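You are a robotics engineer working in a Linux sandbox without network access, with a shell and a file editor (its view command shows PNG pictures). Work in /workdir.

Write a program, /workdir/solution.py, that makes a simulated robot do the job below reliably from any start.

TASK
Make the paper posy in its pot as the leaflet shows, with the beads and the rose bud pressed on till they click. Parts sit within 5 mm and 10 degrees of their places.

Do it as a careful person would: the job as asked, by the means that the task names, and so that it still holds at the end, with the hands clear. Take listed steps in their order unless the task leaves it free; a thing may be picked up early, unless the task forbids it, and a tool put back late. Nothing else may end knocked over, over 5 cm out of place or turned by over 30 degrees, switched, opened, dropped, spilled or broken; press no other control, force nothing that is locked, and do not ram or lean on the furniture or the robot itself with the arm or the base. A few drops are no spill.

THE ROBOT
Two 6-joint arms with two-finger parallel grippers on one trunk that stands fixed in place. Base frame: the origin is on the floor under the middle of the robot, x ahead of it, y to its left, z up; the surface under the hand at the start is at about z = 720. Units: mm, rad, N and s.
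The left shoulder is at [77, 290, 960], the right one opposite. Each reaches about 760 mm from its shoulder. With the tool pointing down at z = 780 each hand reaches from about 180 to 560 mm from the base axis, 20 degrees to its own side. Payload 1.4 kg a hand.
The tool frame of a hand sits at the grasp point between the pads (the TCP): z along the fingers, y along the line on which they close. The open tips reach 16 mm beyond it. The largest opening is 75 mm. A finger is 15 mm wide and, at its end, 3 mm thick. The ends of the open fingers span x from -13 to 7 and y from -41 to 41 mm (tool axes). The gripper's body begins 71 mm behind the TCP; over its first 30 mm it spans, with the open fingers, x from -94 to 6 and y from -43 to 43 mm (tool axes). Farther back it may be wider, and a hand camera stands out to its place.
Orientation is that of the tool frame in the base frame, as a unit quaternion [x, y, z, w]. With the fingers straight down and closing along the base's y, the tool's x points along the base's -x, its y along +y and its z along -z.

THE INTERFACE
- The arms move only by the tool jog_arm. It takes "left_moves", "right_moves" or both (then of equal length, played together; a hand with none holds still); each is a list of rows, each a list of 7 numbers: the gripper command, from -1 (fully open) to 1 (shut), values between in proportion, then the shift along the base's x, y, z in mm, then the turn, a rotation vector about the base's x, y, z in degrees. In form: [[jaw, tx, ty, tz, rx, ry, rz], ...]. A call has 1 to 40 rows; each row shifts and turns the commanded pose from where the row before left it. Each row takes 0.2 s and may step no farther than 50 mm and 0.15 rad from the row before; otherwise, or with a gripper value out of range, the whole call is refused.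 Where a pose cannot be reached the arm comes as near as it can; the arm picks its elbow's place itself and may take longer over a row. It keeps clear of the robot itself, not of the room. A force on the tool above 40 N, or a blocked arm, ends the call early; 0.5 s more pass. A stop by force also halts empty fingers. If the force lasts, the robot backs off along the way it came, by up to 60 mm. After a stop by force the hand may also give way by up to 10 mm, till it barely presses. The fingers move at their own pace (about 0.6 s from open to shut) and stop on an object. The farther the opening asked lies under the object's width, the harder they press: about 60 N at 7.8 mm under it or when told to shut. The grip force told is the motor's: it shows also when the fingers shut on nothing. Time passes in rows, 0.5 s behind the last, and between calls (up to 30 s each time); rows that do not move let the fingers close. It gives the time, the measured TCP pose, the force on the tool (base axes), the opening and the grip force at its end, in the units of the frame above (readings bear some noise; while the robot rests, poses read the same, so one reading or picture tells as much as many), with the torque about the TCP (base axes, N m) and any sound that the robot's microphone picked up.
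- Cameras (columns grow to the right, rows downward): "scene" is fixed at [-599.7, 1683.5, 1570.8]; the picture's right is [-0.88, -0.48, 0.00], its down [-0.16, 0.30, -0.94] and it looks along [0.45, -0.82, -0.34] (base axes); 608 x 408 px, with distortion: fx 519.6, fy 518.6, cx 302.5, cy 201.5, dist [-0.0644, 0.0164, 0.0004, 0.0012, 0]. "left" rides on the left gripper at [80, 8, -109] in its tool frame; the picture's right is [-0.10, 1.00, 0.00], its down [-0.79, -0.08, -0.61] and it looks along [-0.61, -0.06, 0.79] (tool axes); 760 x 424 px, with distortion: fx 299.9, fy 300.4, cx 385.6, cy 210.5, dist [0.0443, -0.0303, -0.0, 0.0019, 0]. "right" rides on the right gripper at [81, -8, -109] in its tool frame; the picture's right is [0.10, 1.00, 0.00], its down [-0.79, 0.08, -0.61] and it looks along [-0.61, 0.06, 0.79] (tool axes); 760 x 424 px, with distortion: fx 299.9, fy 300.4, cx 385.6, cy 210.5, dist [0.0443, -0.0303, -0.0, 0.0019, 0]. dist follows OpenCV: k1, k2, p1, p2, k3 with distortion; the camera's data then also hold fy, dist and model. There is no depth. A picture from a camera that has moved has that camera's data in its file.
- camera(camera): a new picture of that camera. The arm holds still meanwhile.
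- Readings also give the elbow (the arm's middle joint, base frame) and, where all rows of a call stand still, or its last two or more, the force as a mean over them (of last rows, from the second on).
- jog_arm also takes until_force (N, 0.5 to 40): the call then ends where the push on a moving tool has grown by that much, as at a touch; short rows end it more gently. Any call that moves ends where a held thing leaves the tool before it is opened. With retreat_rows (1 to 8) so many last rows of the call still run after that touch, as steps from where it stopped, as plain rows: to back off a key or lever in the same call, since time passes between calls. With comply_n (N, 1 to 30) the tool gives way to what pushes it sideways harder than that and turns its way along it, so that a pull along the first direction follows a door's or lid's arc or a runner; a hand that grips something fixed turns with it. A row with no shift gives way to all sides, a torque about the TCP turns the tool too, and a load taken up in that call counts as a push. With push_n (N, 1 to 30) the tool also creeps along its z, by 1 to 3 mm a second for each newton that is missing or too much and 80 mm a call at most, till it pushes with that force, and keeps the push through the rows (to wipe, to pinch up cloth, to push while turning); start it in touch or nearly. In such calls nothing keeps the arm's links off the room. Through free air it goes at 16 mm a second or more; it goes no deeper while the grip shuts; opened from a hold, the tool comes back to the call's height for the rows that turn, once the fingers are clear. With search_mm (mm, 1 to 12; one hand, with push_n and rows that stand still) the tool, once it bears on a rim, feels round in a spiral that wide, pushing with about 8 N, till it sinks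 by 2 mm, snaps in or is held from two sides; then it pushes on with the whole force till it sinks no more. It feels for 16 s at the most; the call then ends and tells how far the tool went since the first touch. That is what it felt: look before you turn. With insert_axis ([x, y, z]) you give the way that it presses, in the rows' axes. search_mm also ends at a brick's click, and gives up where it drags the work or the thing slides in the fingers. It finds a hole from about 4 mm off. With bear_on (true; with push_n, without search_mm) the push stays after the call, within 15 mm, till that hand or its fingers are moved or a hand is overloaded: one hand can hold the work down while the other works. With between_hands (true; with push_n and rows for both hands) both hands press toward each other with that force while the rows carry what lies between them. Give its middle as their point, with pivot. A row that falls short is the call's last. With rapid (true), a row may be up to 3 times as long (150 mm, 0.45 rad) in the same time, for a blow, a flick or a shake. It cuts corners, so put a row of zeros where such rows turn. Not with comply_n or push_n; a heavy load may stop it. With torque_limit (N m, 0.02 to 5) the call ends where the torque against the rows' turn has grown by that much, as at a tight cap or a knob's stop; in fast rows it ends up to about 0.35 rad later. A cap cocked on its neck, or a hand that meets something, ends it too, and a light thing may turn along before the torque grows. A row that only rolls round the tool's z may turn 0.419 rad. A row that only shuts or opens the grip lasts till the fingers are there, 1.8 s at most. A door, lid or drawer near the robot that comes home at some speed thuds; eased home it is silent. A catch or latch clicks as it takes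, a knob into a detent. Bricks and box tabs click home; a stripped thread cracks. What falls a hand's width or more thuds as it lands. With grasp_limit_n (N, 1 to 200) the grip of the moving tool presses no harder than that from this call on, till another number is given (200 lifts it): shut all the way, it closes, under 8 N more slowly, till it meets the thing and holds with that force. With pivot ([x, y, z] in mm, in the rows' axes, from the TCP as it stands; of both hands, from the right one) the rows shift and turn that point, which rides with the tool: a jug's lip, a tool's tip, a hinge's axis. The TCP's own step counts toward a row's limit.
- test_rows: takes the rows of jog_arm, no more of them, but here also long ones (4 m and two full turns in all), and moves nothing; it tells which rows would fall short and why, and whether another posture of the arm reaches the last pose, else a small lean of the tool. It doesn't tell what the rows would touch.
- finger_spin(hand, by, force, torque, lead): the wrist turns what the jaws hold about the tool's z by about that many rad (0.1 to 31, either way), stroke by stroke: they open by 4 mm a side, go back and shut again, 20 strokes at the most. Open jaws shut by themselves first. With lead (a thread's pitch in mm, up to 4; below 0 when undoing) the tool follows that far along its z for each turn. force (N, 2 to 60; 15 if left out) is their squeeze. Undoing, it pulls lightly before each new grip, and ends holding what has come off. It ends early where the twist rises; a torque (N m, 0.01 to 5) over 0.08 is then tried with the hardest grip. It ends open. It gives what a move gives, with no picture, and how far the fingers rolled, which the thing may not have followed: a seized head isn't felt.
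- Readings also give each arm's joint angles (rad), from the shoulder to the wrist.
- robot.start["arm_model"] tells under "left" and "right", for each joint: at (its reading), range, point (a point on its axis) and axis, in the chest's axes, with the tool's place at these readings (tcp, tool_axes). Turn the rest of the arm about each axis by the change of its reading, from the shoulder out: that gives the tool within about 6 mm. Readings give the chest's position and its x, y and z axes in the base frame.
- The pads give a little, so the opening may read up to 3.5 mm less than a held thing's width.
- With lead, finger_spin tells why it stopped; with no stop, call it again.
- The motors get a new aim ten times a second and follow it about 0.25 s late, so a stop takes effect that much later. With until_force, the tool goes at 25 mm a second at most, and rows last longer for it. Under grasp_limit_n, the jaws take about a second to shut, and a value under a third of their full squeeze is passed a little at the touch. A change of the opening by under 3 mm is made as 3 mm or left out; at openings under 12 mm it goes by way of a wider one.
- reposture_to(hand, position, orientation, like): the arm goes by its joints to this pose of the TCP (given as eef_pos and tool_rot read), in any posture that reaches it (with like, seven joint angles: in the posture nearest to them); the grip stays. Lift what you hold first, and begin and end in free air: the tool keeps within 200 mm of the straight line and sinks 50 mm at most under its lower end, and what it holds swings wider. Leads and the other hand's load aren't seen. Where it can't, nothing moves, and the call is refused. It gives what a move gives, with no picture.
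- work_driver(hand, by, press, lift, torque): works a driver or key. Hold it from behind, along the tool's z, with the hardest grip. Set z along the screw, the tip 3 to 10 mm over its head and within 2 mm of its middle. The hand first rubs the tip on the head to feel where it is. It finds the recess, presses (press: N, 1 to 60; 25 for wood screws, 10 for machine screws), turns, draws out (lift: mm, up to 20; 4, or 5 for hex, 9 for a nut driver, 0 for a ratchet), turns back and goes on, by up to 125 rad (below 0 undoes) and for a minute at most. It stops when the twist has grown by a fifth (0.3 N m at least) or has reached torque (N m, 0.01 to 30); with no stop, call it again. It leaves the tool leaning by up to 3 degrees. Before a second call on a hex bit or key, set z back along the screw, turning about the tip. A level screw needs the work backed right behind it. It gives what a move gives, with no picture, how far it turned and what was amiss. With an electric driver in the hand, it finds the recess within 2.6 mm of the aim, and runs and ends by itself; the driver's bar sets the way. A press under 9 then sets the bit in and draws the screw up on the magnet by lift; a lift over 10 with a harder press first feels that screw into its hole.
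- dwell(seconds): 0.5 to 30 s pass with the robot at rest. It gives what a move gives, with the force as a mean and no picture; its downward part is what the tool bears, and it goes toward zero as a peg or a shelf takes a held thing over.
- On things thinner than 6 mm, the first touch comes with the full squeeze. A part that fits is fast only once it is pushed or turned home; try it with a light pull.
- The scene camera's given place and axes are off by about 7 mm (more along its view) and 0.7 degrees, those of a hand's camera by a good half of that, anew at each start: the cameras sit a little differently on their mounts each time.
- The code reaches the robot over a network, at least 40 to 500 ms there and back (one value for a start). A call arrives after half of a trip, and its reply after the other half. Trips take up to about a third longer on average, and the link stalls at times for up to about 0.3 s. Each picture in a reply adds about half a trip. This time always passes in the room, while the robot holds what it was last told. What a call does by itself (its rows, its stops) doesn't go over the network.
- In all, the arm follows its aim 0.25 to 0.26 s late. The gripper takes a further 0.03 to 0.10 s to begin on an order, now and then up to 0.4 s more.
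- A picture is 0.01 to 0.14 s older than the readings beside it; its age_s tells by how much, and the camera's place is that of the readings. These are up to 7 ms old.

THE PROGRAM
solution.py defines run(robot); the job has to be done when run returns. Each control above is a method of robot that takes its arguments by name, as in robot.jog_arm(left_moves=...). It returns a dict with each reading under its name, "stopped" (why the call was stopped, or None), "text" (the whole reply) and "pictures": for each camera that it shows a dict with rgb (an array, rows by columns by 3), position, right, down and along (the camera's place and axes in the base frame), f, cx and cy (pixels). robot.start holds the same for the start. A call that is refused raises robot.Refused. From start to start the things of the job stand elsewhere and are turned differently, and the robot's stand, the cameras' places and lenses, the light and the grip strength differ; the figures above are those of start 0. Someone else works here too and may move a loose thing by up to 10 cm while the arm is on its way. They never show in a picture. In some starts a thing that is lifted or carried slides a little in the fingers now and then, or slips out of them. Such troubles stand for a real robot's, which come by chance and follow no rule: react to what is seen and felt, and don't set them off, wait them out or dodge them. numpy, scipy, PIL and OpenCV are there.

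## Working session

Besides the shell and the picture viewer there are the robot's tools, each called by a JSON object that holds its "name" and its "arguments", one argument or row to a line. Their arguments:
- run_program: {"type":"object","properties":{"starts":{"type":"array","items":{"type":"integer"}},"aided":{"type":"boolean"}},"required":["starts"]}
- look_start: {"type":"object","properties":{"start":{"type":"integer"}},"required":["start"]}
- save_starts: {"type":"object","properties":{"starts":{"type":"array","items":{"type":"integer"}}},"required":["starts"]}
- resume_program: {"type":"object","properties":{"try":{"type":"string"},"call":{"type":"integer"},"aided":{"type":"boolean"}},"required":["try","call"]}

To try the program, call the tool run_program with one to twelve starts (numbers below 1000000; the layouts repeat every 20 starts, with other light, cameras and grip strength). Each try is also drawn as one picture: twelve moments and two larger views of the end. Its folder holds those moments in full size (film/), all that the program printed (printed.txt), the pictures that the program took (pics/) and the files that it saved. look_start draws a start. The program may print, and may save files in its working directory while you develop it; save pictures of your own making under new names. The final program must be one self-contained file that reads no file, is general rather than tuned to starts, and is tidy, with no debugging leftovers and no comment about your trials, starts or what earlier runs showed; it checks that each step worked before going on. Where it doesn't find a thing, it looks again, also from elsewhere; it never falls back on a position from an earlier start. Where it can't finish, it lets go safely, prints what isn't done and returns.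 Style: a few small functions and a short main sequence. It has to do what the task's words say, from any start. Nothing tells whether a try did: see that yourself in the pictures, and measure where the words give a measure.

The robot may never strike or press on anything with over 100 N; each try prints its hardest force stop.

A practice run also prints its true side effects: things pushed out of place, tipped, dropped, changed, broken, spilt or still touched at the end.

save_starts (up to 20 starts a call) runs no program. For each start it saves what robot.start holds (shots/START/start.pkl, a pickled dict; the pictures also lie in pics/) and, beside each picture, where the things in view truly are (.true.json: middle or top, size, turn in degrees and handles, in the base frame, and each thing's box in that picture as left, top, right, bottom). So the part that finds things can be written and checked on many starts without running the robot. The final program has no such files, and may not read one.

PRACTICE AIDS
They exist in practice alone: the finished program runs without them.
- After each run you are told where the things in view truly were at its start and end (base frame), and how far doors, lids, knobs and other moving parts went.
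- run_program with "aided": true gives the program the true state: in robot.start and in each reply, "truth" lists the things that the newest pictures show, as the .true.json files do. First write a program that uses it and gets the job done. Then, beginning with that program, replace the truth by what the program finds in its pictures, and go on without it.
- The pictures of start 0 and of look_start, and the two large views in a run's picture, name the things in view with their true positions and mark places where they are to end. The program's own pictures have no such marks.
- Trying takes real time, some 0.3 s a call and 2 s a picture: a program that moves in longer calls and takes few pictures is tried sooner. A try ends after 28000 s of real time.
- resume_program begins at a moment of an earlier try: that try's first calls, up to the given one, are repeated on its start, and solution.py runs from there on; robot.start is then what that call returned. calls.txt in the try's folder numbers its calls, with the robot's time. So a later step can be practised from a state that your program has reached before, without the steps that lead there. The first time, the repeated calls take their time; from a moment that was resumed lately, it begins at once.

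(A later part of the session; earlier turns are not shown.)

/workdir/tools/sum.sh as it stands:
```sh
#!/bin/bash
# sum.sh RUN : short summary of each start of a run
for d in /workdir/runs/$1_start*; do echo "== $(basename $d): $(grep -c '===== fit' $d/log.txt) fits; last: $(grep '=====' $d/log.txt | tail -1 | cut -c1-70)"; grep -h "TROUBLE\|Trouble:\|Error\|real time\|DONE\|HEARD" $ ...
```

{"name": "run_program", "arguments": {
  "starts": [22,25,29,24,33,20,27,39]
}}

```text
start 22: the program ran to its end; ended at 2277 s after 1052 calls; force stops 0; side effects: none; picture: runs/027_start22/film.png
truly, at the start (base frame, mm): posy pot middle [536.0, -174.0, 763.0], turned -11.0 degrees; paper leaf middle [539.0, -307.0, 782.0], turned 0.0 degrees; paper leaf middle [539.0, -373.0, 782.0], turned 0.0 degrees; paper leaf middle [539.0, -439.0, 782.0], turned 0.0 degrees; short stem middle [540.0, 102.0, 770.0], turned -90.0 degrees; star flower middle [462.0, -312.0, 728.0], turned -75.0 degrees; short stem middle [540.0, 52.0, 770.0], turned -90.0 degrees; star flower middle [447.0, -460.0, 728.0], turned 17.0 degrees; short stem middle [540.0, 2.0, 770.0], turned -90.0 degrees; star flower middle [437.0, -229.0, 728.0], turned 84.0 degrees; long stem middle [540.0, -48.0, 791.0], turned -90.0 degrees; rose calyx middle [436.0, 63.0, 725.0], turned -42.0 degrees; large petal cup middle [385.0, -28.0, 733.0], turned -21.0 degrees; middle petal cup middle [725.0, 94.0, 733.0], turned -23.0 degrees; small petal cup middle [691.0, -455.0, 732.0], turned 96.0 degrees; yellow bead middle [366.0, -279.0, 727.0], turned -147.0 degrees
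truly, at the end (base frame, mm): posy pot middle [396.0, -89.0, 763.0], turned 123.0 degrees; paper leaf middle [400.0, -158.0, 821.0], turned 93.0 degrees; paper leaf middle [454.0, -53.0, 821.0], turned 33.0 degrees; paper leaf middle [335.0, -59.0, 821.0], turned -27.0 degrees; short stem middle [394.0, -51.0, 823.0], turned 142.0 degrees; star flower middle [394.0, -33.0, 858.0], turned -46.0 degrees; short stem middle [363.0, -110.0, 823.0], turned 175.0 degrees; star flower middle [446.0, -115.0, 858.0], turned 95.0 degrees; short stem middle [431.0, -107.0, 823.0], turned -118.0 degrees; star flower middle [349.0, -119.0, 858.0], turned 42.0 degrees; long stem middle [396.0, -91.0, 848.0], turned -132.0 degrees; rose calyx middle [394.0, -90.0, 890.0], turned 111.0 degrees; large petal cup middle [396.0, -92.0, 902.0], turned -78.0 degrees; middle petal cup middle [395.0, -92.0, 906.0], turned -83.0 degrees; small petal cup middle [396.0, -92.0, 910.0], turned 66.0 degrees; yellow bead middle [348.0, -120.0, 862.0], turned 13.0 degrees
The posy is finished.

start 25: the program ran to its end; ended at 1805 s after 838 calls; force stops 0; side effects: none; picture: runs/027_start25/film.png
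truly, at the start (base frame, mm): posy pot middle [424.0, -341.0, 763.0], turned -117.0 degrees; paper leaf middle [539.0, -307.0, 782.0], turned 0.0 degrees; paper leaf middle [539.0, -373.0, 782.0], turned 0.0 degrees; paper leaf middle [539.0, -439.0, 782.0], turned 0.0 degrees; short stem middle [540.0, 102.0, 770.0], turned -90.0 degrees; star flower middle [431.0, -130.0, 728.0], turned 113.0 degrees; short stem middle [540.0, 52.0, 770.0], turned -90.0 degrees; star flower middle [500.0, -508.0, 728.0], turned -12.0 degrees; short stem middle [540.0, 2.0, 770.0], turned -90.0 degrees; star flower middle [386.0, -486.0, 728.0], turned -166.0 degrees; long stem middle [540.0, -48.0, 791.0], turned -90.0 degrees; rose calyx middle [748.0, 97.0, 725.0], turned -29.0 degrees; large petal cup middle [408.0, 107.0, 733.0], turned 146.0 degrees; middle petal cup middle [558.0, -150.0, 733.0], turned -176.0 degrees; small petal cup middle [670.0, -490.0, 732.0], turned 156.0 degrees; yellow bead middle [477.0, 113.0, 727.0], turned -97.0 degrees
truly, at the end (base frame, mm): posy pot middle [395.0, -113.0, 763.0], turned 120.0 degrees; paper leaf middle [455.0, -79.0, 821.0], turned -150.0 degrees; paper leaf middle [336.0, -78.0, 821.0], turned 150.0 degrees; paper leaf middle [395.0, -182.0, 821.0], turned -90.0 degrees; short stem middle [362.0, -132.0, 823.0], turned 177.0 degrees; star flower middle [347.0, -141.0, 858.0], turned 21.0 degrees; star flower middle [444.0, -142.0, 858.0], turned 83.0 degrees; short stem middle [429.0, -133.0, 823.0], turned -104.0 degrees; star flower middle [395.0, -57.0, 858.0], turned -60.0 degrees; long stem middle [396.0, -113.0, 848.0], turned -120.0 degrees; rose calyx middle [748.0, 97.0, 725.0], turned -29.0 degrees; large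 petal cup middle [408.0, 107.0, 733.0], turned 146.0 degrees; middle petal cup middle [558.0, -150.0, 733.0], turned -176.0 degrees; small petal cup middle [670.0, -490.0, 732.0], turned 156.0 degrees; yellow bead middle [395.0, -56.0, 862.0], turned -178.0 degrees; yellow bead middle [445.0, -142.0, 862.0], turned -71.0 degrees
Not in place: calyx, large cup, middle cup, small cup, bud.

start 29: the program ran to its end; ended at 1613 s after 906 calls; force stops 0; side effects: none; picture: runs/027_start29/film.png
truly, at the start (base frame, mm): posy pot middle [641.0, -493.0, 763.0], turned -148.0 degrees; paper leaf middle [539.0, -307.0, 782.0], turned 0.0 degrees; paper leaf middle [539.0, -373.0, 782.0], turned 0.0 degrees; paper leaf middle [539.0, -439.0, 782.0], turned 0.0 degrees; short stem middle [540.0, 102.0, 770.0], turned -90.0 degrees; star flower middle [372.0, -65.0, 728.0], turned -141.0 degrees; short stem middle [540.0, 52.0, 770.0], turned -90.0 degrees; star flower middle [550.0, -209.0, 728.0], turned 171.0 degrees; short stem middle [540.0, 2.0, 770.0], turned -90.0 degrees; star flower middle [467.0, -370.0, 728.0], turned 127.0 degrees; long stem middle [540.0, -48.0, 791.0], turned -90.0 degrees; rose calyx middle [447.0, 75.0, 725.0], turned 122.0 degrees; large petal cup middle [357.0, 113.0, 733.0], turned -15.0 degrees; middle petal cup middle [591.0, -15.0, 733.0], turned 171.0 degrees; small petal cup middle [388.0, -358.0, 732.0], turned -118.0 degrees; yellow bead middle [440.0, -215.0, 727.0], turned -20.0 degrees
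truly, at the end (base frame, mm): posy pot middle [398.0, -88.0, 763.0], turned 2.0 degrees; paper leaf middle [402.0, -157.0, 821.0], turned 92.0 degrees; paper leaf middle [456.0, -52.0, 821.0], turned 32.0 degrees; paper leaf middle [337.0, -56.0, 821.0], turned 152.0 degrees; short stem middle [396.0, -50.0, 823.0], turned 146.0 degrees; star flower middle [351.0, -119.0, 858.0], turned 145.0 degrees; short stem middle [365.0, -109.0, 823.0], turned -141.0 degrees; star flower middle [448.0, -115.0, 858.0], turned 83.0 degrees; short stem middle [432.0, -107.0, 823.0], turned -104.0 degrees; star flower middle [396.0, -33.0, 858.0], turned 148.0 degrees; long stem middle [398.0, -89.0, 848.0], turned -153.0 degrees; rose calyx middle [397.0, -86.0, 890.0], turned 112.0 degrees; large petal cup middle [398.0, -89.0, 902.0], turned -160.0 degrees; middle petal cup middle [398.0, -88.0, 906.0], turned 96.0 degrees; small petal cup middle [398.0, -89.0, 909.0], turned -111.0 degrees; yellow bead middle [350.0, -119.0, 862.0], turned 106.0 degrees
The posy is finished.

start 24: the program ran to its end; ended at 2019 s after 1001 calls; force stops 0; side effects: none; picture: runs/027_start24/film.png
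truly, at the start (base frame, mm): posy pot middle [552.0, -202.0, 763.0], turned 107.0 degrees; paper leaf middle [539.0, -307.0, 782.0], turned 0.0 degrees; paper leaf middle [539.0, -373.0, 782.0], turned 0.0 degrees; paper leaf middle [539.0, -439.0, 782.0], turned 0.0 degrees; short stem middle [540.0, 102.0, 770.0], turned -90.0 degrees; star flower middle [659.0, -436.0, 728.0], turned 127.0 degrees; short stem middle [540.0, 52.0, 770.0], turned -90.0 degrees; star flower middle [436.0, -284.0, 728.0], turned 44.0 degrees; short stem middle [540.0, 2.0, 770.0], turned -90.0 degrees; star flower middle [425.0, -477.0, 728.0], turned -145.0 degrees; long stem middle [540.0, -48.0, 791.0], turned -90.0 degrees; rose calyx middle [694.0, 116.0, 725.0], turned 109.0 degrees; large petal cup middle [370.0, -96.0, 733.0], turned 37.0 degrees; middle petal cup middle [446.0, 52.0, 733.0], turned -99.0 degrees; small petal cup middle [393.0, -396.0, 732.0], turned 35.0 degrees; yellow bead middle [400.0, -31.0, 727.0], turned -83.0 degrees
truly, at the end (base frame, mm): posy pot middle [396.0, -104.0, 763.0], turned 0.0 degrees; paper leaf middle [456.0, -71.0, 821.0], turned -150.0 degrees; paper leaf middle [336.0, -70.0, 821.0], turned 150.0 degrees; paper leaf middle [396.0, -173.0, 821.0], turned -90.0 degrees; short stem middle [363.0, -124.0, 823.0], turned 157.0 degrees; star flower middle [445.0, -132.0, 858.0], turned 143.0 degrees; short stem middle [396.0, -65.0, 823.0], turned 144.0 degrees; star flower middle [348.0, -133.0, 858.0], turned -37.0 degrees; short stem middle [430.0, -123.0, 823.0], turned -118.0 degrees; star flower middle [396.0, -48.0, 858.0], turned 27.0 degrees; long stem middle [396.0, -104.0, 848.0], turned -131.0 degrees; rose calyx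 middle [394.0, -106.0, 890.0], turned -151.0 degrees; large petal cup middle [397.0, -104.0, 902.0], turned 38.0 degrees; middle petal cup middle [396.0, -104.0, 906.0], turned -110.0 degrees; small petal cup middle [396.0, -105.0, 910.0], turned -9.0 degrees; yellow bead middle [347.0, -134.0, 862.0], turned 33.0 degrees
The posy is finished.

start 33: the program ran to its end; ended at 2044 s after 921 calls; force stops 0; side effects: none; picture: runs/027_start33/film.png
truly, at the start (base frame, mm): posy pot middle [479.0, -183.0, 763.0], turned -132.0 degrees; paper leaf middle [489.0, -307.0, 782.0], turned 0.0 degrees; paper leaf middle [489.0, -373.0, 782.0], turned 0.0 degrees; paper leaf middle [489.0, -439.0, 782.0], turned 0.0 degrees; short stem middle [490.0, 102.0, 770.0], turned -90.0 degrees; star flower middle [392.0, -453.0, 728.0], turned -35.0 degrees; short stem middle [490.0, 52.0, 770.0], turned -90.0 degrees; star flower middle [635.0, -474.0, 728.0], turned -90.0 degrees; short stem middle [490.0, 2.0, 770.0], turned -90.0 degrees; star flower middle [299.0, -460.0, 728.0], turned -146.0 degrees; long stem middle [490.0, -48.0, 791.0], turned -90.0 degrees; rose calyx middle [410.0, 80.0, 725.0], turned 23.0 degrees; large petal cup middle [348.0, -107.0, 733.0], turned 172.0 degrees; middle petal cup middle [377.0, -13.0, 733.0], turned -177.0 degrees; small petal cup middle [418.0, -343.0, 732.0], turned -60.0 degrees; yellow bead middle [282.0, 1.0, 727.0], turned -9.0 degrees
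truly, at the end (base frame, mm): posy pot middle [378.0, -83.0, 763.0], turned 125.0 degrees; paper leaf middle [435.0, -44.0, 821.0], turned -145.0 degrees; paper leaf middle [316.0, -53.0, 821.0], turned 155.0 degrees; paper leaf middle [384.0, -152.0, 821.0], turned 95.0 degrees; short stem middle [375.0, -44.0, 823.0], turned 143.0 degrees; star flower middle [374.0, -27.0, 858.0], turned 94.0 degrees; short stem middle [346.0, -105.0, 823.0], turned -174.0 degrees; star flower middle [429.0, -106.0, 858.0], turned -94.0 degrees; short stem middle [414.0, -99.0, 823.0], turned -107.0 degrees; star flower middle [332.0, -115.0, 858.0], turned 86.0 degrees; long stem middle [379.0, -83.0, 848.0], turned -115.0 degrees; rose calyx middle [382.0, -82.0, 890.0], turned 27.0 degrees; large petal cup middle [380.0, -83.0, 902.0], turned -108.0 degrees; middle petal cup middle [380.0, -83.0, 906.0], turned 126.0 degrees; small petal cup middle [380.0, -83.0, 910.0], turned -114.0 degrees; yellow bead middle [332.0, -116.0, 862.0], turned -30.0 degrees
The posy is finished.

start 20: the program ran to its end; ended at 1780 s after 931 calls; force stops 0; side effects: none; picture: runs/027_start20/film.png
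truly, at the start (base frame, mm): posy pot middle [518.0, -77.0, 763.0], turned 86.0 degrees; paper leaf middle [489.0, -257.0, 782.0], turned 0.0 degrees; paper leaf middle [489.0, -323.0, 782.0], turned 0.0 degrees; paper leaf middle [489.0, -389.0, 782.0], turned 0.0 degrees; short stem middle [490.0, 152.0, 770.0], turned -90.0 degrees; star flower middle [358.0, -331.0, 728.0], turned 110.0 degrees; short stem middle [490.0, 102.0, 770.0], turned -90.0 degrees; star flower middle [328.0, -483.0, 728.0], turned 117.0 degrees; short stem middle [490.0, 52.0, 770.0], turned -90.0 degrees; star flower middle [477.0, -464.0, 728.0], turned 164.0 degrees; long stem middle [490.0, 2.0, 791.0], turned -90.0 degrees; rose calyx middle [613.0, 180.0, 725.0], turned 120.0 degrees; large petal cup middle [365.0, -86.0, 733.0], turned -58.0 degrees; middle petal cup middle [346.0, 134.0, 733.0], turned -97.0 degrees; small petal cup middle [524.0, -186.0, 732.0], turned 71.0 degrees; yellow bead middle [382.0, -198.0, 727.0], turned 45.0 degrees
truly, at the end (base frame, mm): posy pot middle [376.0, -60.0, 763.0], turned -113.0 degrees; paper leaf middle [384.0, -128.0, 821.0], turned 97.0 degrees; paper leaf middle [431.0, -19.0, 821.0], turned 37.0 degrees; paper leaf middle [312.0, -33.0, 821.0], turned -23.0 degrees; star flower middle [427.0, -83.0, 858.0], turned 91.0 degrees; short stem middle [345.0, -83.0, 823.0], turned 27.0 degrees; star flower middle [369.0, -4.0, 858.0], turned -140.0 degrees; short stem middle [411.0, -75.0, 823.0], turned -96.0 degrees; star flower middle [331.0, -94.0, 858.0], turned 112.0 degrees; long stem middle [375.0, -59.0, 848.0], turned -114.0 degrees; rose calyx middle [377.0, -58.0, 890.0], turned 14.0 degrees; large petal cup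 middle [375.0, -58.0, 902.0], turned -104.0 degrees; middle petal cup middle [375.0, -58.0, 906.0], turned -127.0 degrees; small petal cup middle [375.0, -58.0, 910.0], turned 107.0 degrees; yellow bead middle [330.0, -94.0, 862.0], turned -159.0 degrees; yellow bead middle [428.0, -83.0, 862.0], turned -153.0 degrees
The posy is finished.

start 27: the program ran to its end; ended at 1495 s after 840 calls; force stops 0; side effects: py calyx is still touched; picture: runs/027_start27/film.png
truly, at the start (base frame, mm): posy pot middle [496.0, -80.0, 763.0], turned -88.0 degrees; paper leaf middle [489.0, -207.0, 782.0], turned 0.0 degrees; paper leaf middle [489.0, -273.0, 782.0], turned 0.0 degrees; paper leaf middle [489.0, -339.0, 782.0], turned 0.0 degrees; short stem middle [490.0, 202.0, 770.0], turned -90.0 degrees; star flower middle [327.0, -204.0, 728.0], turned -4.0 degrees; short stem middle [490.0, 152.0, 770.0], turned -90.0 degrees; star flower middle [353.0, -100.0, 728.0], turned 143.0 degrees; short stem middle [490.0, 102.0, 770.0], turned -90.0 degrees; star flower middle [356.0, -412.0, 728.0], turned 27.0 degrees; long stem middle [490.0, 52.0, 791.0], turned -90.0 degrees; rose calyx middle [372.0, 206.0, 725.0], turned 175.0 degrees; large petal cup middle [594.0, 151.0, 733.0], turned 161.0 degrees; middle petal cup middle [339.0, 103.0, 733.0], turned 114.0 degrees; small petal cup middle [397.0, 36.0, 732.0], turned -107.0 degrees; yellow bead middle [305.0, 23.0, 727.0], turned -86.0 degrees
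truly, at the end (base frame, mm): posy pot middle [356.0, -90.0, 763.0], turned -117.0 degrees; paper leaf middle [413.0, -51.0, 821.0], turned -147.0 degrees; paper leaf middle [358.0, -159.0, 821.0], turned -87.0 degrees; paper leaf middle [294.0, -60.0, 821.0], turned 153.0 degrees; short stem middle [324.0, -111.0, 823.0], turned 161.0 degrees; star flower middle [309.0, -120.0, 858.0], turned -150.0 degrees; short stem middle [354.0, -51.0, 823.0], turned 54.0 degrees; star flower middle [354.0, -34.0, 858.0], turned -85.0 degrees; short stem middle [391.0, -108.0, 823.0], turned -139.0 degrees; star flower middle [406.0, -115.0, 858.0], turned 34.0 degrees; long stem middle [357.0, -91.0, 848.0], turned -120.0 degrees; rose calyx middle [283.0, 338.0, 1159.0], turned -134.0 degrees; large petal cup middle [594.0, 151.0, 733.0], turned 161.0 degrees; middle petal cup middle [339.0, 103.0, 733.0], turned 114.0 degrees; small petal cup middle [397.0, 36.0, 732.0], turned -107.0 degrees; yellow bead middle [308.0, -121.0, 862.0], turned -58.0 degrees
Not in place: calyx, large cup, middle cup, small cup, bud.

start 39: the program ran to its end; ended at 1674 s after 909 calls; force stops 0; side effects: none; picture: runs/027_start39/film.png
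truly, at the start (base frame, mm): posy pot middle [553.0, -181.0, 763.0], turned -169.0 degrees; paper leaf middle [539.0, -307.0, 782.0], turned 0.0 degrees; paper leaf middle [539.0, -373.0, 782.0], turned 0.0 degrees; paper leaf middle [539.0, -439.0, 782.0], turned 0.0 degrees; short stem middle [540.0, 102.0, 770.0], turned -90.0 degrees; star flower middle [368.0, -230.0, 728.0], turned -171.0 degrees; short stem middle [540.0, 52.0, 770.0], turned -90.0 degrees; star flower middle [490.0, -525.0, 728.0], turned 167.0 degrees; short stem middle [540.0, 2.0, 770.0], turned -90.0 degrees; star flower middle [454.0, -395.0, 728.0], turned -123.0 degrees; long stem middle [540.0, -48.0, 791.0], turned -90.0 degrees; rose calyx middle [419.0, -11.0, 725.0], turned -124.0 degrees; large petal cup middle [630.0, 132.0, 733.0], turned 106.0 degrees; middle petal cup middle [330.0, 38.0, 733.0], turned -49.0 degrees; small petal cup middle [597.0, -33.0, 732.0], turned 172.0 degrees; yellow bead middle [484.0, -52.0, 727.0], turned -125.0 degrees
truly, at the end (base frame, mm): posy pot middle [377.0, -114.0, 763.0], turned 120.0 degrees; paper leaf middle [319.0, -78.0, 821.0], turned 150.0 degrees; paper leaf middle [437.0, -80.0, 821.0], turned -150.0 degrees; paper leaf middle [378.0, -183.0, 821.0], turned 90.0 degrees; short stem middle [344.0, -134.0, 823.0], turned 155.0 degrees; star flower middle [329.0, -143.0, 858.0], turned 23.0 degrees; short stem middle [377.0, -75.0, 823.0], turned 137.0 degrees; star flower middle [426.0, -142.0, 858.0], turned -87.0 degrees; short stem middle [411.0, -134.0, 823.0], turned -122.0 degrees; star flower middle [377.0, -58.0, 858.0], turned -89.0 degrees; long stem middle [377.0, -114.0, 848.0], turned -123.0 degrees;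 rose calyx middle [376.0, -113.0, 890.0], turned 129.0 degrees; large petal cup middle [378.0, -115.0, 902.0], turned 71.0 degrees; middle petal cup middle [378.0, -115.0, 906.0], turned -46.0 degrees; small petal cup middle [377.0, -114.0, 909.0], turned -148.0 degrees; yellow bead middle [328.0, -144.0, 862.0], turned 135.0 degrees
The posy is finished.
```

```bash
cd /workdir; mkdir -p dev/saved; cp -r dev/src dev/saved/src_027; tools/sum.sh 027 30
```

```text
== 027_start20: 19 fits; last: [161]1720 ===== bring home bud right 16.11 tilt 20.0 21.6
      1 1662 TROUBLE the pot or the bud isn't where it should be
      1 1766 DONE
      1 1780 real time 2049.81 cpu 187.64 MB 471
== 027_start22: 21 fits; last: [187]2204 ===== bring home bud right 16.29 tilt 10.0 21.6
      1 1449   HEARD stopped in row 10 (right hand): the held thing left the tool; the commanded pose is now the measured one ['stopped in row 10 (right hand): the held thing lef
      1 1449 TROUBLE the right arm was stopped: stopped in row 10 (right hand): the held thing left the tool; the commanded pose is now the measured one
      1 2074 TROUBLE the pot or the bud isn't where it should be
      1 2109 TROUBLE the left arm can't reach that far
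      1 2261 DONE
      1 2276 real time 2529.04 cpu 209.6 MB 421
== 027_start24: 19 fits; last: [176]1948 ===== bring home bud right 15.96 tilt 20.0 21.6
      1  553 TROUBLE the fingers missed the stem
      1 2003 DONE
      1 2018 real time 2325.77 cpu 193.6 MB 452
== 027_start25: 14 fits; last: [137]1764 ===== drag calyx left [-44.44  -7.     0.96]
      1 1067 TROUBLE the pot or the bead isn't where it should be
      9 1353 TROUBLE the calyx isn't where it should be
      1 <run_path>.Trouble: the calyx isn't done after 9 tries
      1 1805 real time 1710.78 cpu 158.37 MB 368
== 027_start27: 22 fits; last: 1468 ===== fit calyx left 18.1 tilt 21.01 drop 2.0
      1  169 TROUBLE the pot isn't where it should be
      1  205   HEARD stopped in row 10 (right hand): the held thing left the tool; the commanded pose is now the measured one ['stopped in row 10 (right hand): the held thing lef
      1  205 TROUBLE the right arm was stopped: stopped in row 10 (right hand): the held thing left the tool; the commanded pose is now the measured one
      9 1366 TROUBLE the pot or the calyx isn't where it should be
      1 <run_path>.Trouble: the calyx isn't done after 9 tries
      1 1495 real time 1635.23 cpu 186.57 MB 409
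== 027_start29: 20 fits; last: [160]1552 ===== bring home bud right 16.27 tilt 10.0 21.6
      2 1496 TROUBLE the pot or the bud isn't where it should be
      1 1598 DONE
      1 1612 real time 1830.37 cpu 190.98 MB 414
== 027_start33: 19 fits; last: [162]1973 ===== bring home bud right 16.68 tilt 10.0 21.6
      1 1331 TROUBLE the bead isn't where it should be
      1 2028 DONE
      1 2043 real time 2160.15 cpu 176.79 MB 429
== 027_start39: 18 fits; last: [159]1614 ===== bring home bud right 16.29 tilt 20.0 21.6
      1 1660 DONE
      1 1673 real time 1948.37 cpu 182.77 MB 421
```

View /workdir/runs/027_start22/film.png

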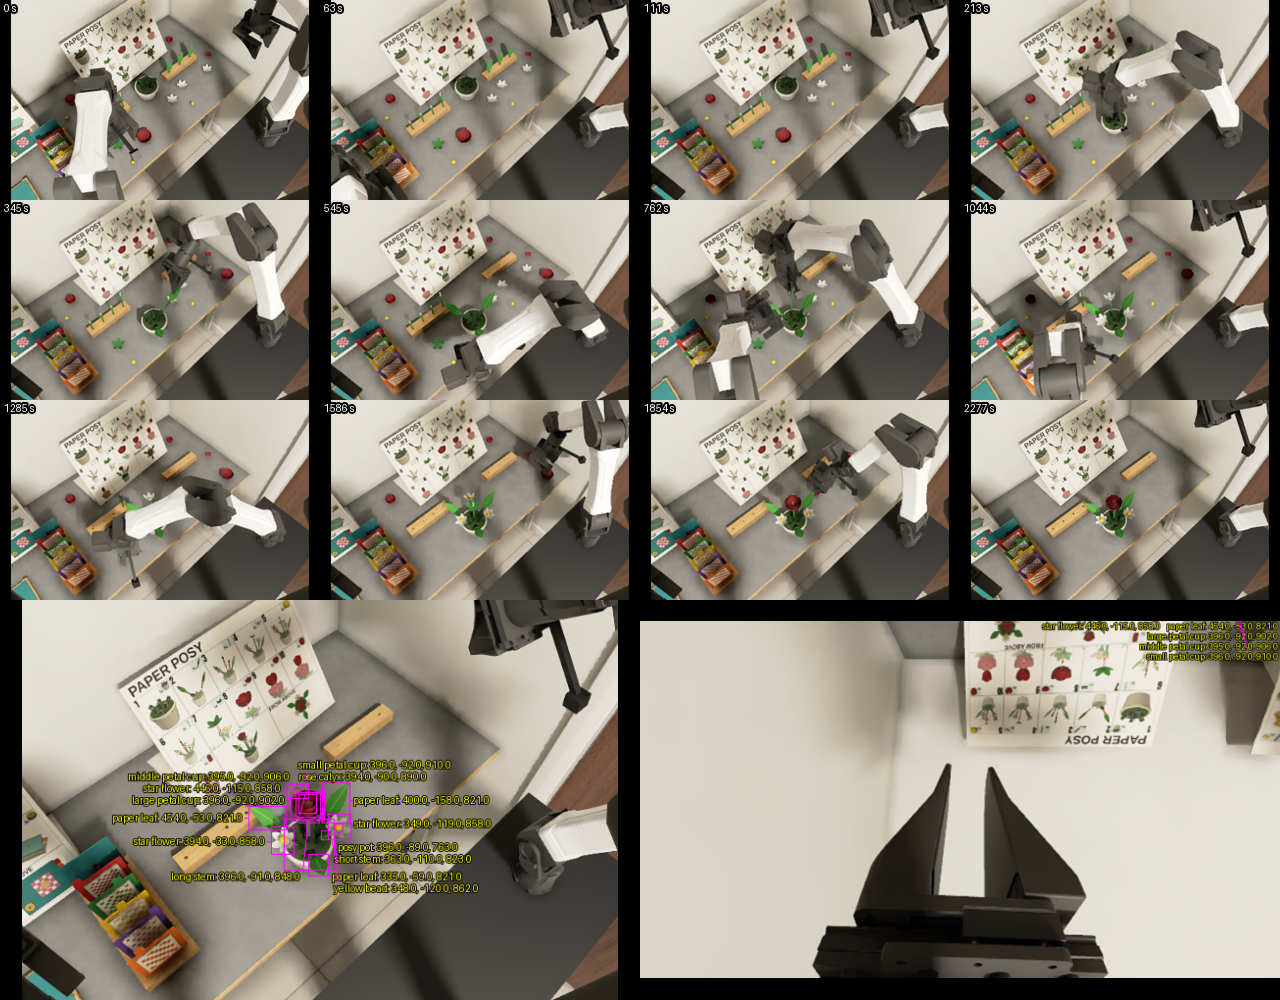

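```bash
cd /workdir; echo 25; awk '$0~/drag calyx/{p=1} p' runs/027_start25/log.txt | head -12 | cut -c1-200; echo 27;  awk '$0~/fit calyx/{p=1} p' runs/027_start27/log.txt | head -24 | cut -c1-220; echo 27b; grep -B8 -A12 "HEARD stopped" runs/027_start27/log.txt | cut -c1-170;  echo 22b; grep -B8 -A12 "HEARD stopped" runs/027_start22/log.txt | cut -c1-170
```

```text
25
1328 ===== drag calyx left [-44.44  -6.99   0.96]
1353 seen calyx 0.0 [-0.  0.  0.  0. -0.  0.]
[122]1353 TROUBLE the calyx isn't where it should be
1384 calyx [737. 104.] 0.52
[123]1384 ===== drag calyx left [-44.45  -6.98   0.96]
1407 seen calyx 0.0 [-0.  0.  0.  0. -0.  0.]
[124]1407 TROUBLE the calyx isn't where it should be
1444 calyx [737. 104.] 0.53
[125]1444 ===== drag calyx left [-44.44  -6.99   0.96]
1465 seen calyx 0.0 [-0.  0.  0.  0.  0.  0.]
[126]1465 TROUBLE the calyx isn't where it should be
1497 calyx [737. 104.] 0.55
27
1302 ===== fit calyx left 14.93 tilt 12.0 drop 2.0
1317 seen calyx 0.5 [-1.34  0.64  0.92  0.   -0.    0.07]
[131]1320 close calyx 0.51 [-0.1   0.08  0.84  0.   -0.    0.03]
[132]1325 gripped 0.78 48.3 [ 0.26  0.32 -1.27]
1328 lifted 48.3
1328 lifted calyx 0.67 [ 0.62 -0.25 -2.1  -1.33 -1.9   0.39]
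[133]1336 pot pot 0.53 [-0.13 -0.45 -0.11  0.   -0.    0.17]
[134]1343 above [0.55 0.5  0.54] [ 1.05  1.91 21.74] lean 2.43 pot [371.18 -81.84 713.64] side [ 0.03 -0.74  0.67] in hand [-0.9   0.31  1.71  1.02 -0.32  0.44]
[135]1348 near [0.52 0.47 0.49] [-0.32  1.42  0.91] lean 1.56 pot [371.44 -81.81 714.12] side [ 0.15 -0.14  0.65] in hand [-0.86  0.3   1.76  0.31  0.06  0.  ]
[136]1357   hover 0.65
1358   advanced [ 0.5  -1.   -0.65] [ 0.7 -1.2  1.4]
1362   rubbed [ -3.68   1.42 -11.53] [-0.4  1.4 -0.1]
1364   advanced [ -1.08   1.24 -11.16] [ 0.9 -2.5  3.3]
1366   advanced [ -1.06   0.54 -11.51] [-2.5  3.4 -0.2]
1366 fed [0.53 0.53 0.12] [ -1.82  -0.94 -10.58] lean 5.98 pot [371.49 -81.71 713.78] side [2.09 1.33 0.33] in hand [-1.05  0.63  1.1   1.51 -6.13  1.7 ]
[137]1366 TROUBLE the pot or the calyx isn't where it should be
1374 ===== fit calyx left 17.45 tilt 18.21 drop 2.0
1377 pot pot 0.54 [-0.18  0.18 -0.07 -0.    0.   -0.04]
[138]1382 above [0.55 0.58 0.11] [ 0.98  0.7  17.92] lean 3.97 pot [371.29 -81.55 714.  ] side [1.42 0.78 0.76] in hand [ -1.04   0.31   0.35   2.55 -10.38   1.27]
[139]1382 TROUBLE the pot or the calyx isn't where it should be
1388 ===== fit calyx left 18.12 tilt 22.54 drop 2.0
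1391 pot pot 0.59 [ 0.01 -0.37 -0.05 -0.    0.   -0.43]
[140]1395 above [0.58 0.54 0.12] [ 1.84  2.44 21.28] lean 2.41 pot [371.34 -81.9  713.87] side [0.61 0.53 1.08] in hand [  0.51   0.13  -1.87   2.75 -13.1    0.49]
[141]1395 TROUBLE the pot or the calyx isn't where it should be
27b
 153 ===== move pot right 17.25 [370.52 -84.4 ]
 169 seen pot 0.05 [-0.57 -0.8  -0.16 -0.01  0.   -0.88]
[6] 169 TROUBLE the pot isn't where it should be
 184 pot [494. -13.] 0.51
[7] 184 ===== move pot right 17.26 [370.52 -84.4 ]
 194 seen pot 0.49 [ 1.64  1.22  0.62  0.   -0.    0.13]
[8] 198 close pot 0.51 [-0.34 -0.56 -0.14 -0.    0.   -0.18]
[9] 203 gripped 0.13 11.0 [ 0.01 -0.04 -0.59]
 205   HEARD stopped in row 10 (right hand): the held thing left the tool; the commanded pose is now the measured one ['stopped in row 10 (right hand): the held thing lef
 205 TROUBLE the right arm was stopped: stopped in row 10 (right hand): the held thing left the tool; the commanded pose is now the measured one
 221 pot [494. -14.] 0.49
[10] 221 ===== move pot right 17.25 [370.52 -84.4 ]
 228 seen pot 0.49 [ 1.38  1.34  0.87  0.   -0.    0.36]
[11] 230 close pot 0.48 [-0.64 -0.04  0.18 -0.    0.   -0.02]
[12] 234 gripped 0.35 11.0 [-0.2  -0.36 -0.55]
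 237 lifted 11.0
 237 lifted pot 0.48 [ 1.02  0.53 -0.44  0.29 -0.46  0.03]
[13] 242 carried pot 0.45 [ 0.42 -0.22 -0.05 -0.17 -0.36  0.  ]
[14] 252 set down pot 0.48 [ 0.28 -1.44  0.96 -0.    0.   -0.03]
[15] 252 ===== fit leaf right 18.56 tilt 0.0 drop 1.0
 262 seen leaf 0.6 [ 0.11 -0.4  -0.06  0.09 -0.27 -0.02]
22b
1397 fed [0.41 0.46] [-0.05 -0.49 -6.33] lean 0.6 pot [381.17 -91.96 719.71] side [ 0.78  0.12 -0.6 ] in hand [ 1.68  0.38 -2.63 -0.06  0.34  0.09]
[116]1401 down [0.13 0.28 1.  ] [ 1.   1.1 -0.3]
1405 released [0.41 0.48] [ -0.26  -0.09 -22.15] lean 0.23 pot [380.88 -92.59 720.3 ] side [ 1.22  0.55 -1.2 ] in hand 
[117]1408 ##### checkpoint call 658 real 1413 cpu 124
1408 ===== fit calyx right 17.29 tilt 0.0 drop 2.0
1429 seen calyx 0.61 [ 0.01 -0.38  0.65  0.    0.    0.06]
[118]1433 close calyx 0.57 [0.12 0.79 1.14 0.   0.   0.07]
[119]1446 gripped 1.28 50.1 [-1.27 -1.15 -3.11]
1449   HEARD stopped in row 10 (right hand): the held thing left the tool; the commanded pose is now the measured one ['stopped in row 10 (right hand): the held thing lef
1449 TROUBLE the right arm was stopped: stopped in row 10 (right hand): the held thing left the tool; the commanded pose is now the measured one
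1481 calyx [421.  57.] 0.56
[120]1481 ===== fit calyx right 17.6 tilt 0.0 drop 2.0
1503 seen calyx 0.57 [-0.33 -0.47  0.12  0.    0.    0.01]
[121]1507 close calyx 0.57 [ 0.1  -0.9   0.25 -0.   -0.   -0.08]
[122]1519 gripped 1.21 50.2 [-0.08  0.22 -2.45]
1521 lifted 50.2
1521 lifted calyx 0.76 [-2.14  1.02 -1.97  1.12  0.77 -0.52]
[123]1534 pot pot 0.49 [ 0.94  0.14 -0.64 -0.   -0.   -0.01]
[124]1543 above [0.49 0.47 0.49] [-1.19 -3.32 19.36] lean 9.2 pot [381.87 -92.43 719.21] side [ 0.32  0.8  -0.62] in hand [-0.25  0.36  3.15  1.    7.96  0.84]
[125]1549 near [0.5  0.45 0.46] [0.82 0.01 3.11] lean 0.2 pot [381.92 -92.97 719.02] side [-0.27  0.93 -0.52] in hand [-0.42  0.4   3.38  0.51  8.33  0.58]
[126]1557   hover 0.62
```

```bash
cd /workdir; wc -l dev/src/*.py dev/debug.py
```

```text
    77 dev/src/a_geometry.py
   134 dev/src/b_shapes.py
   221 dev/src/c_vision.py
   229 dev/src/d_arm.py
   141 dev/src/e_calibrate.py
   180 dev/src/f_space.py
   311 dev/src/g_find.py
   285 dev/src/h_plan.py
   416 dev/src/i_work.py
   198 dev/src/j_job.py
    97 dev/debug.py
  2289 total
```

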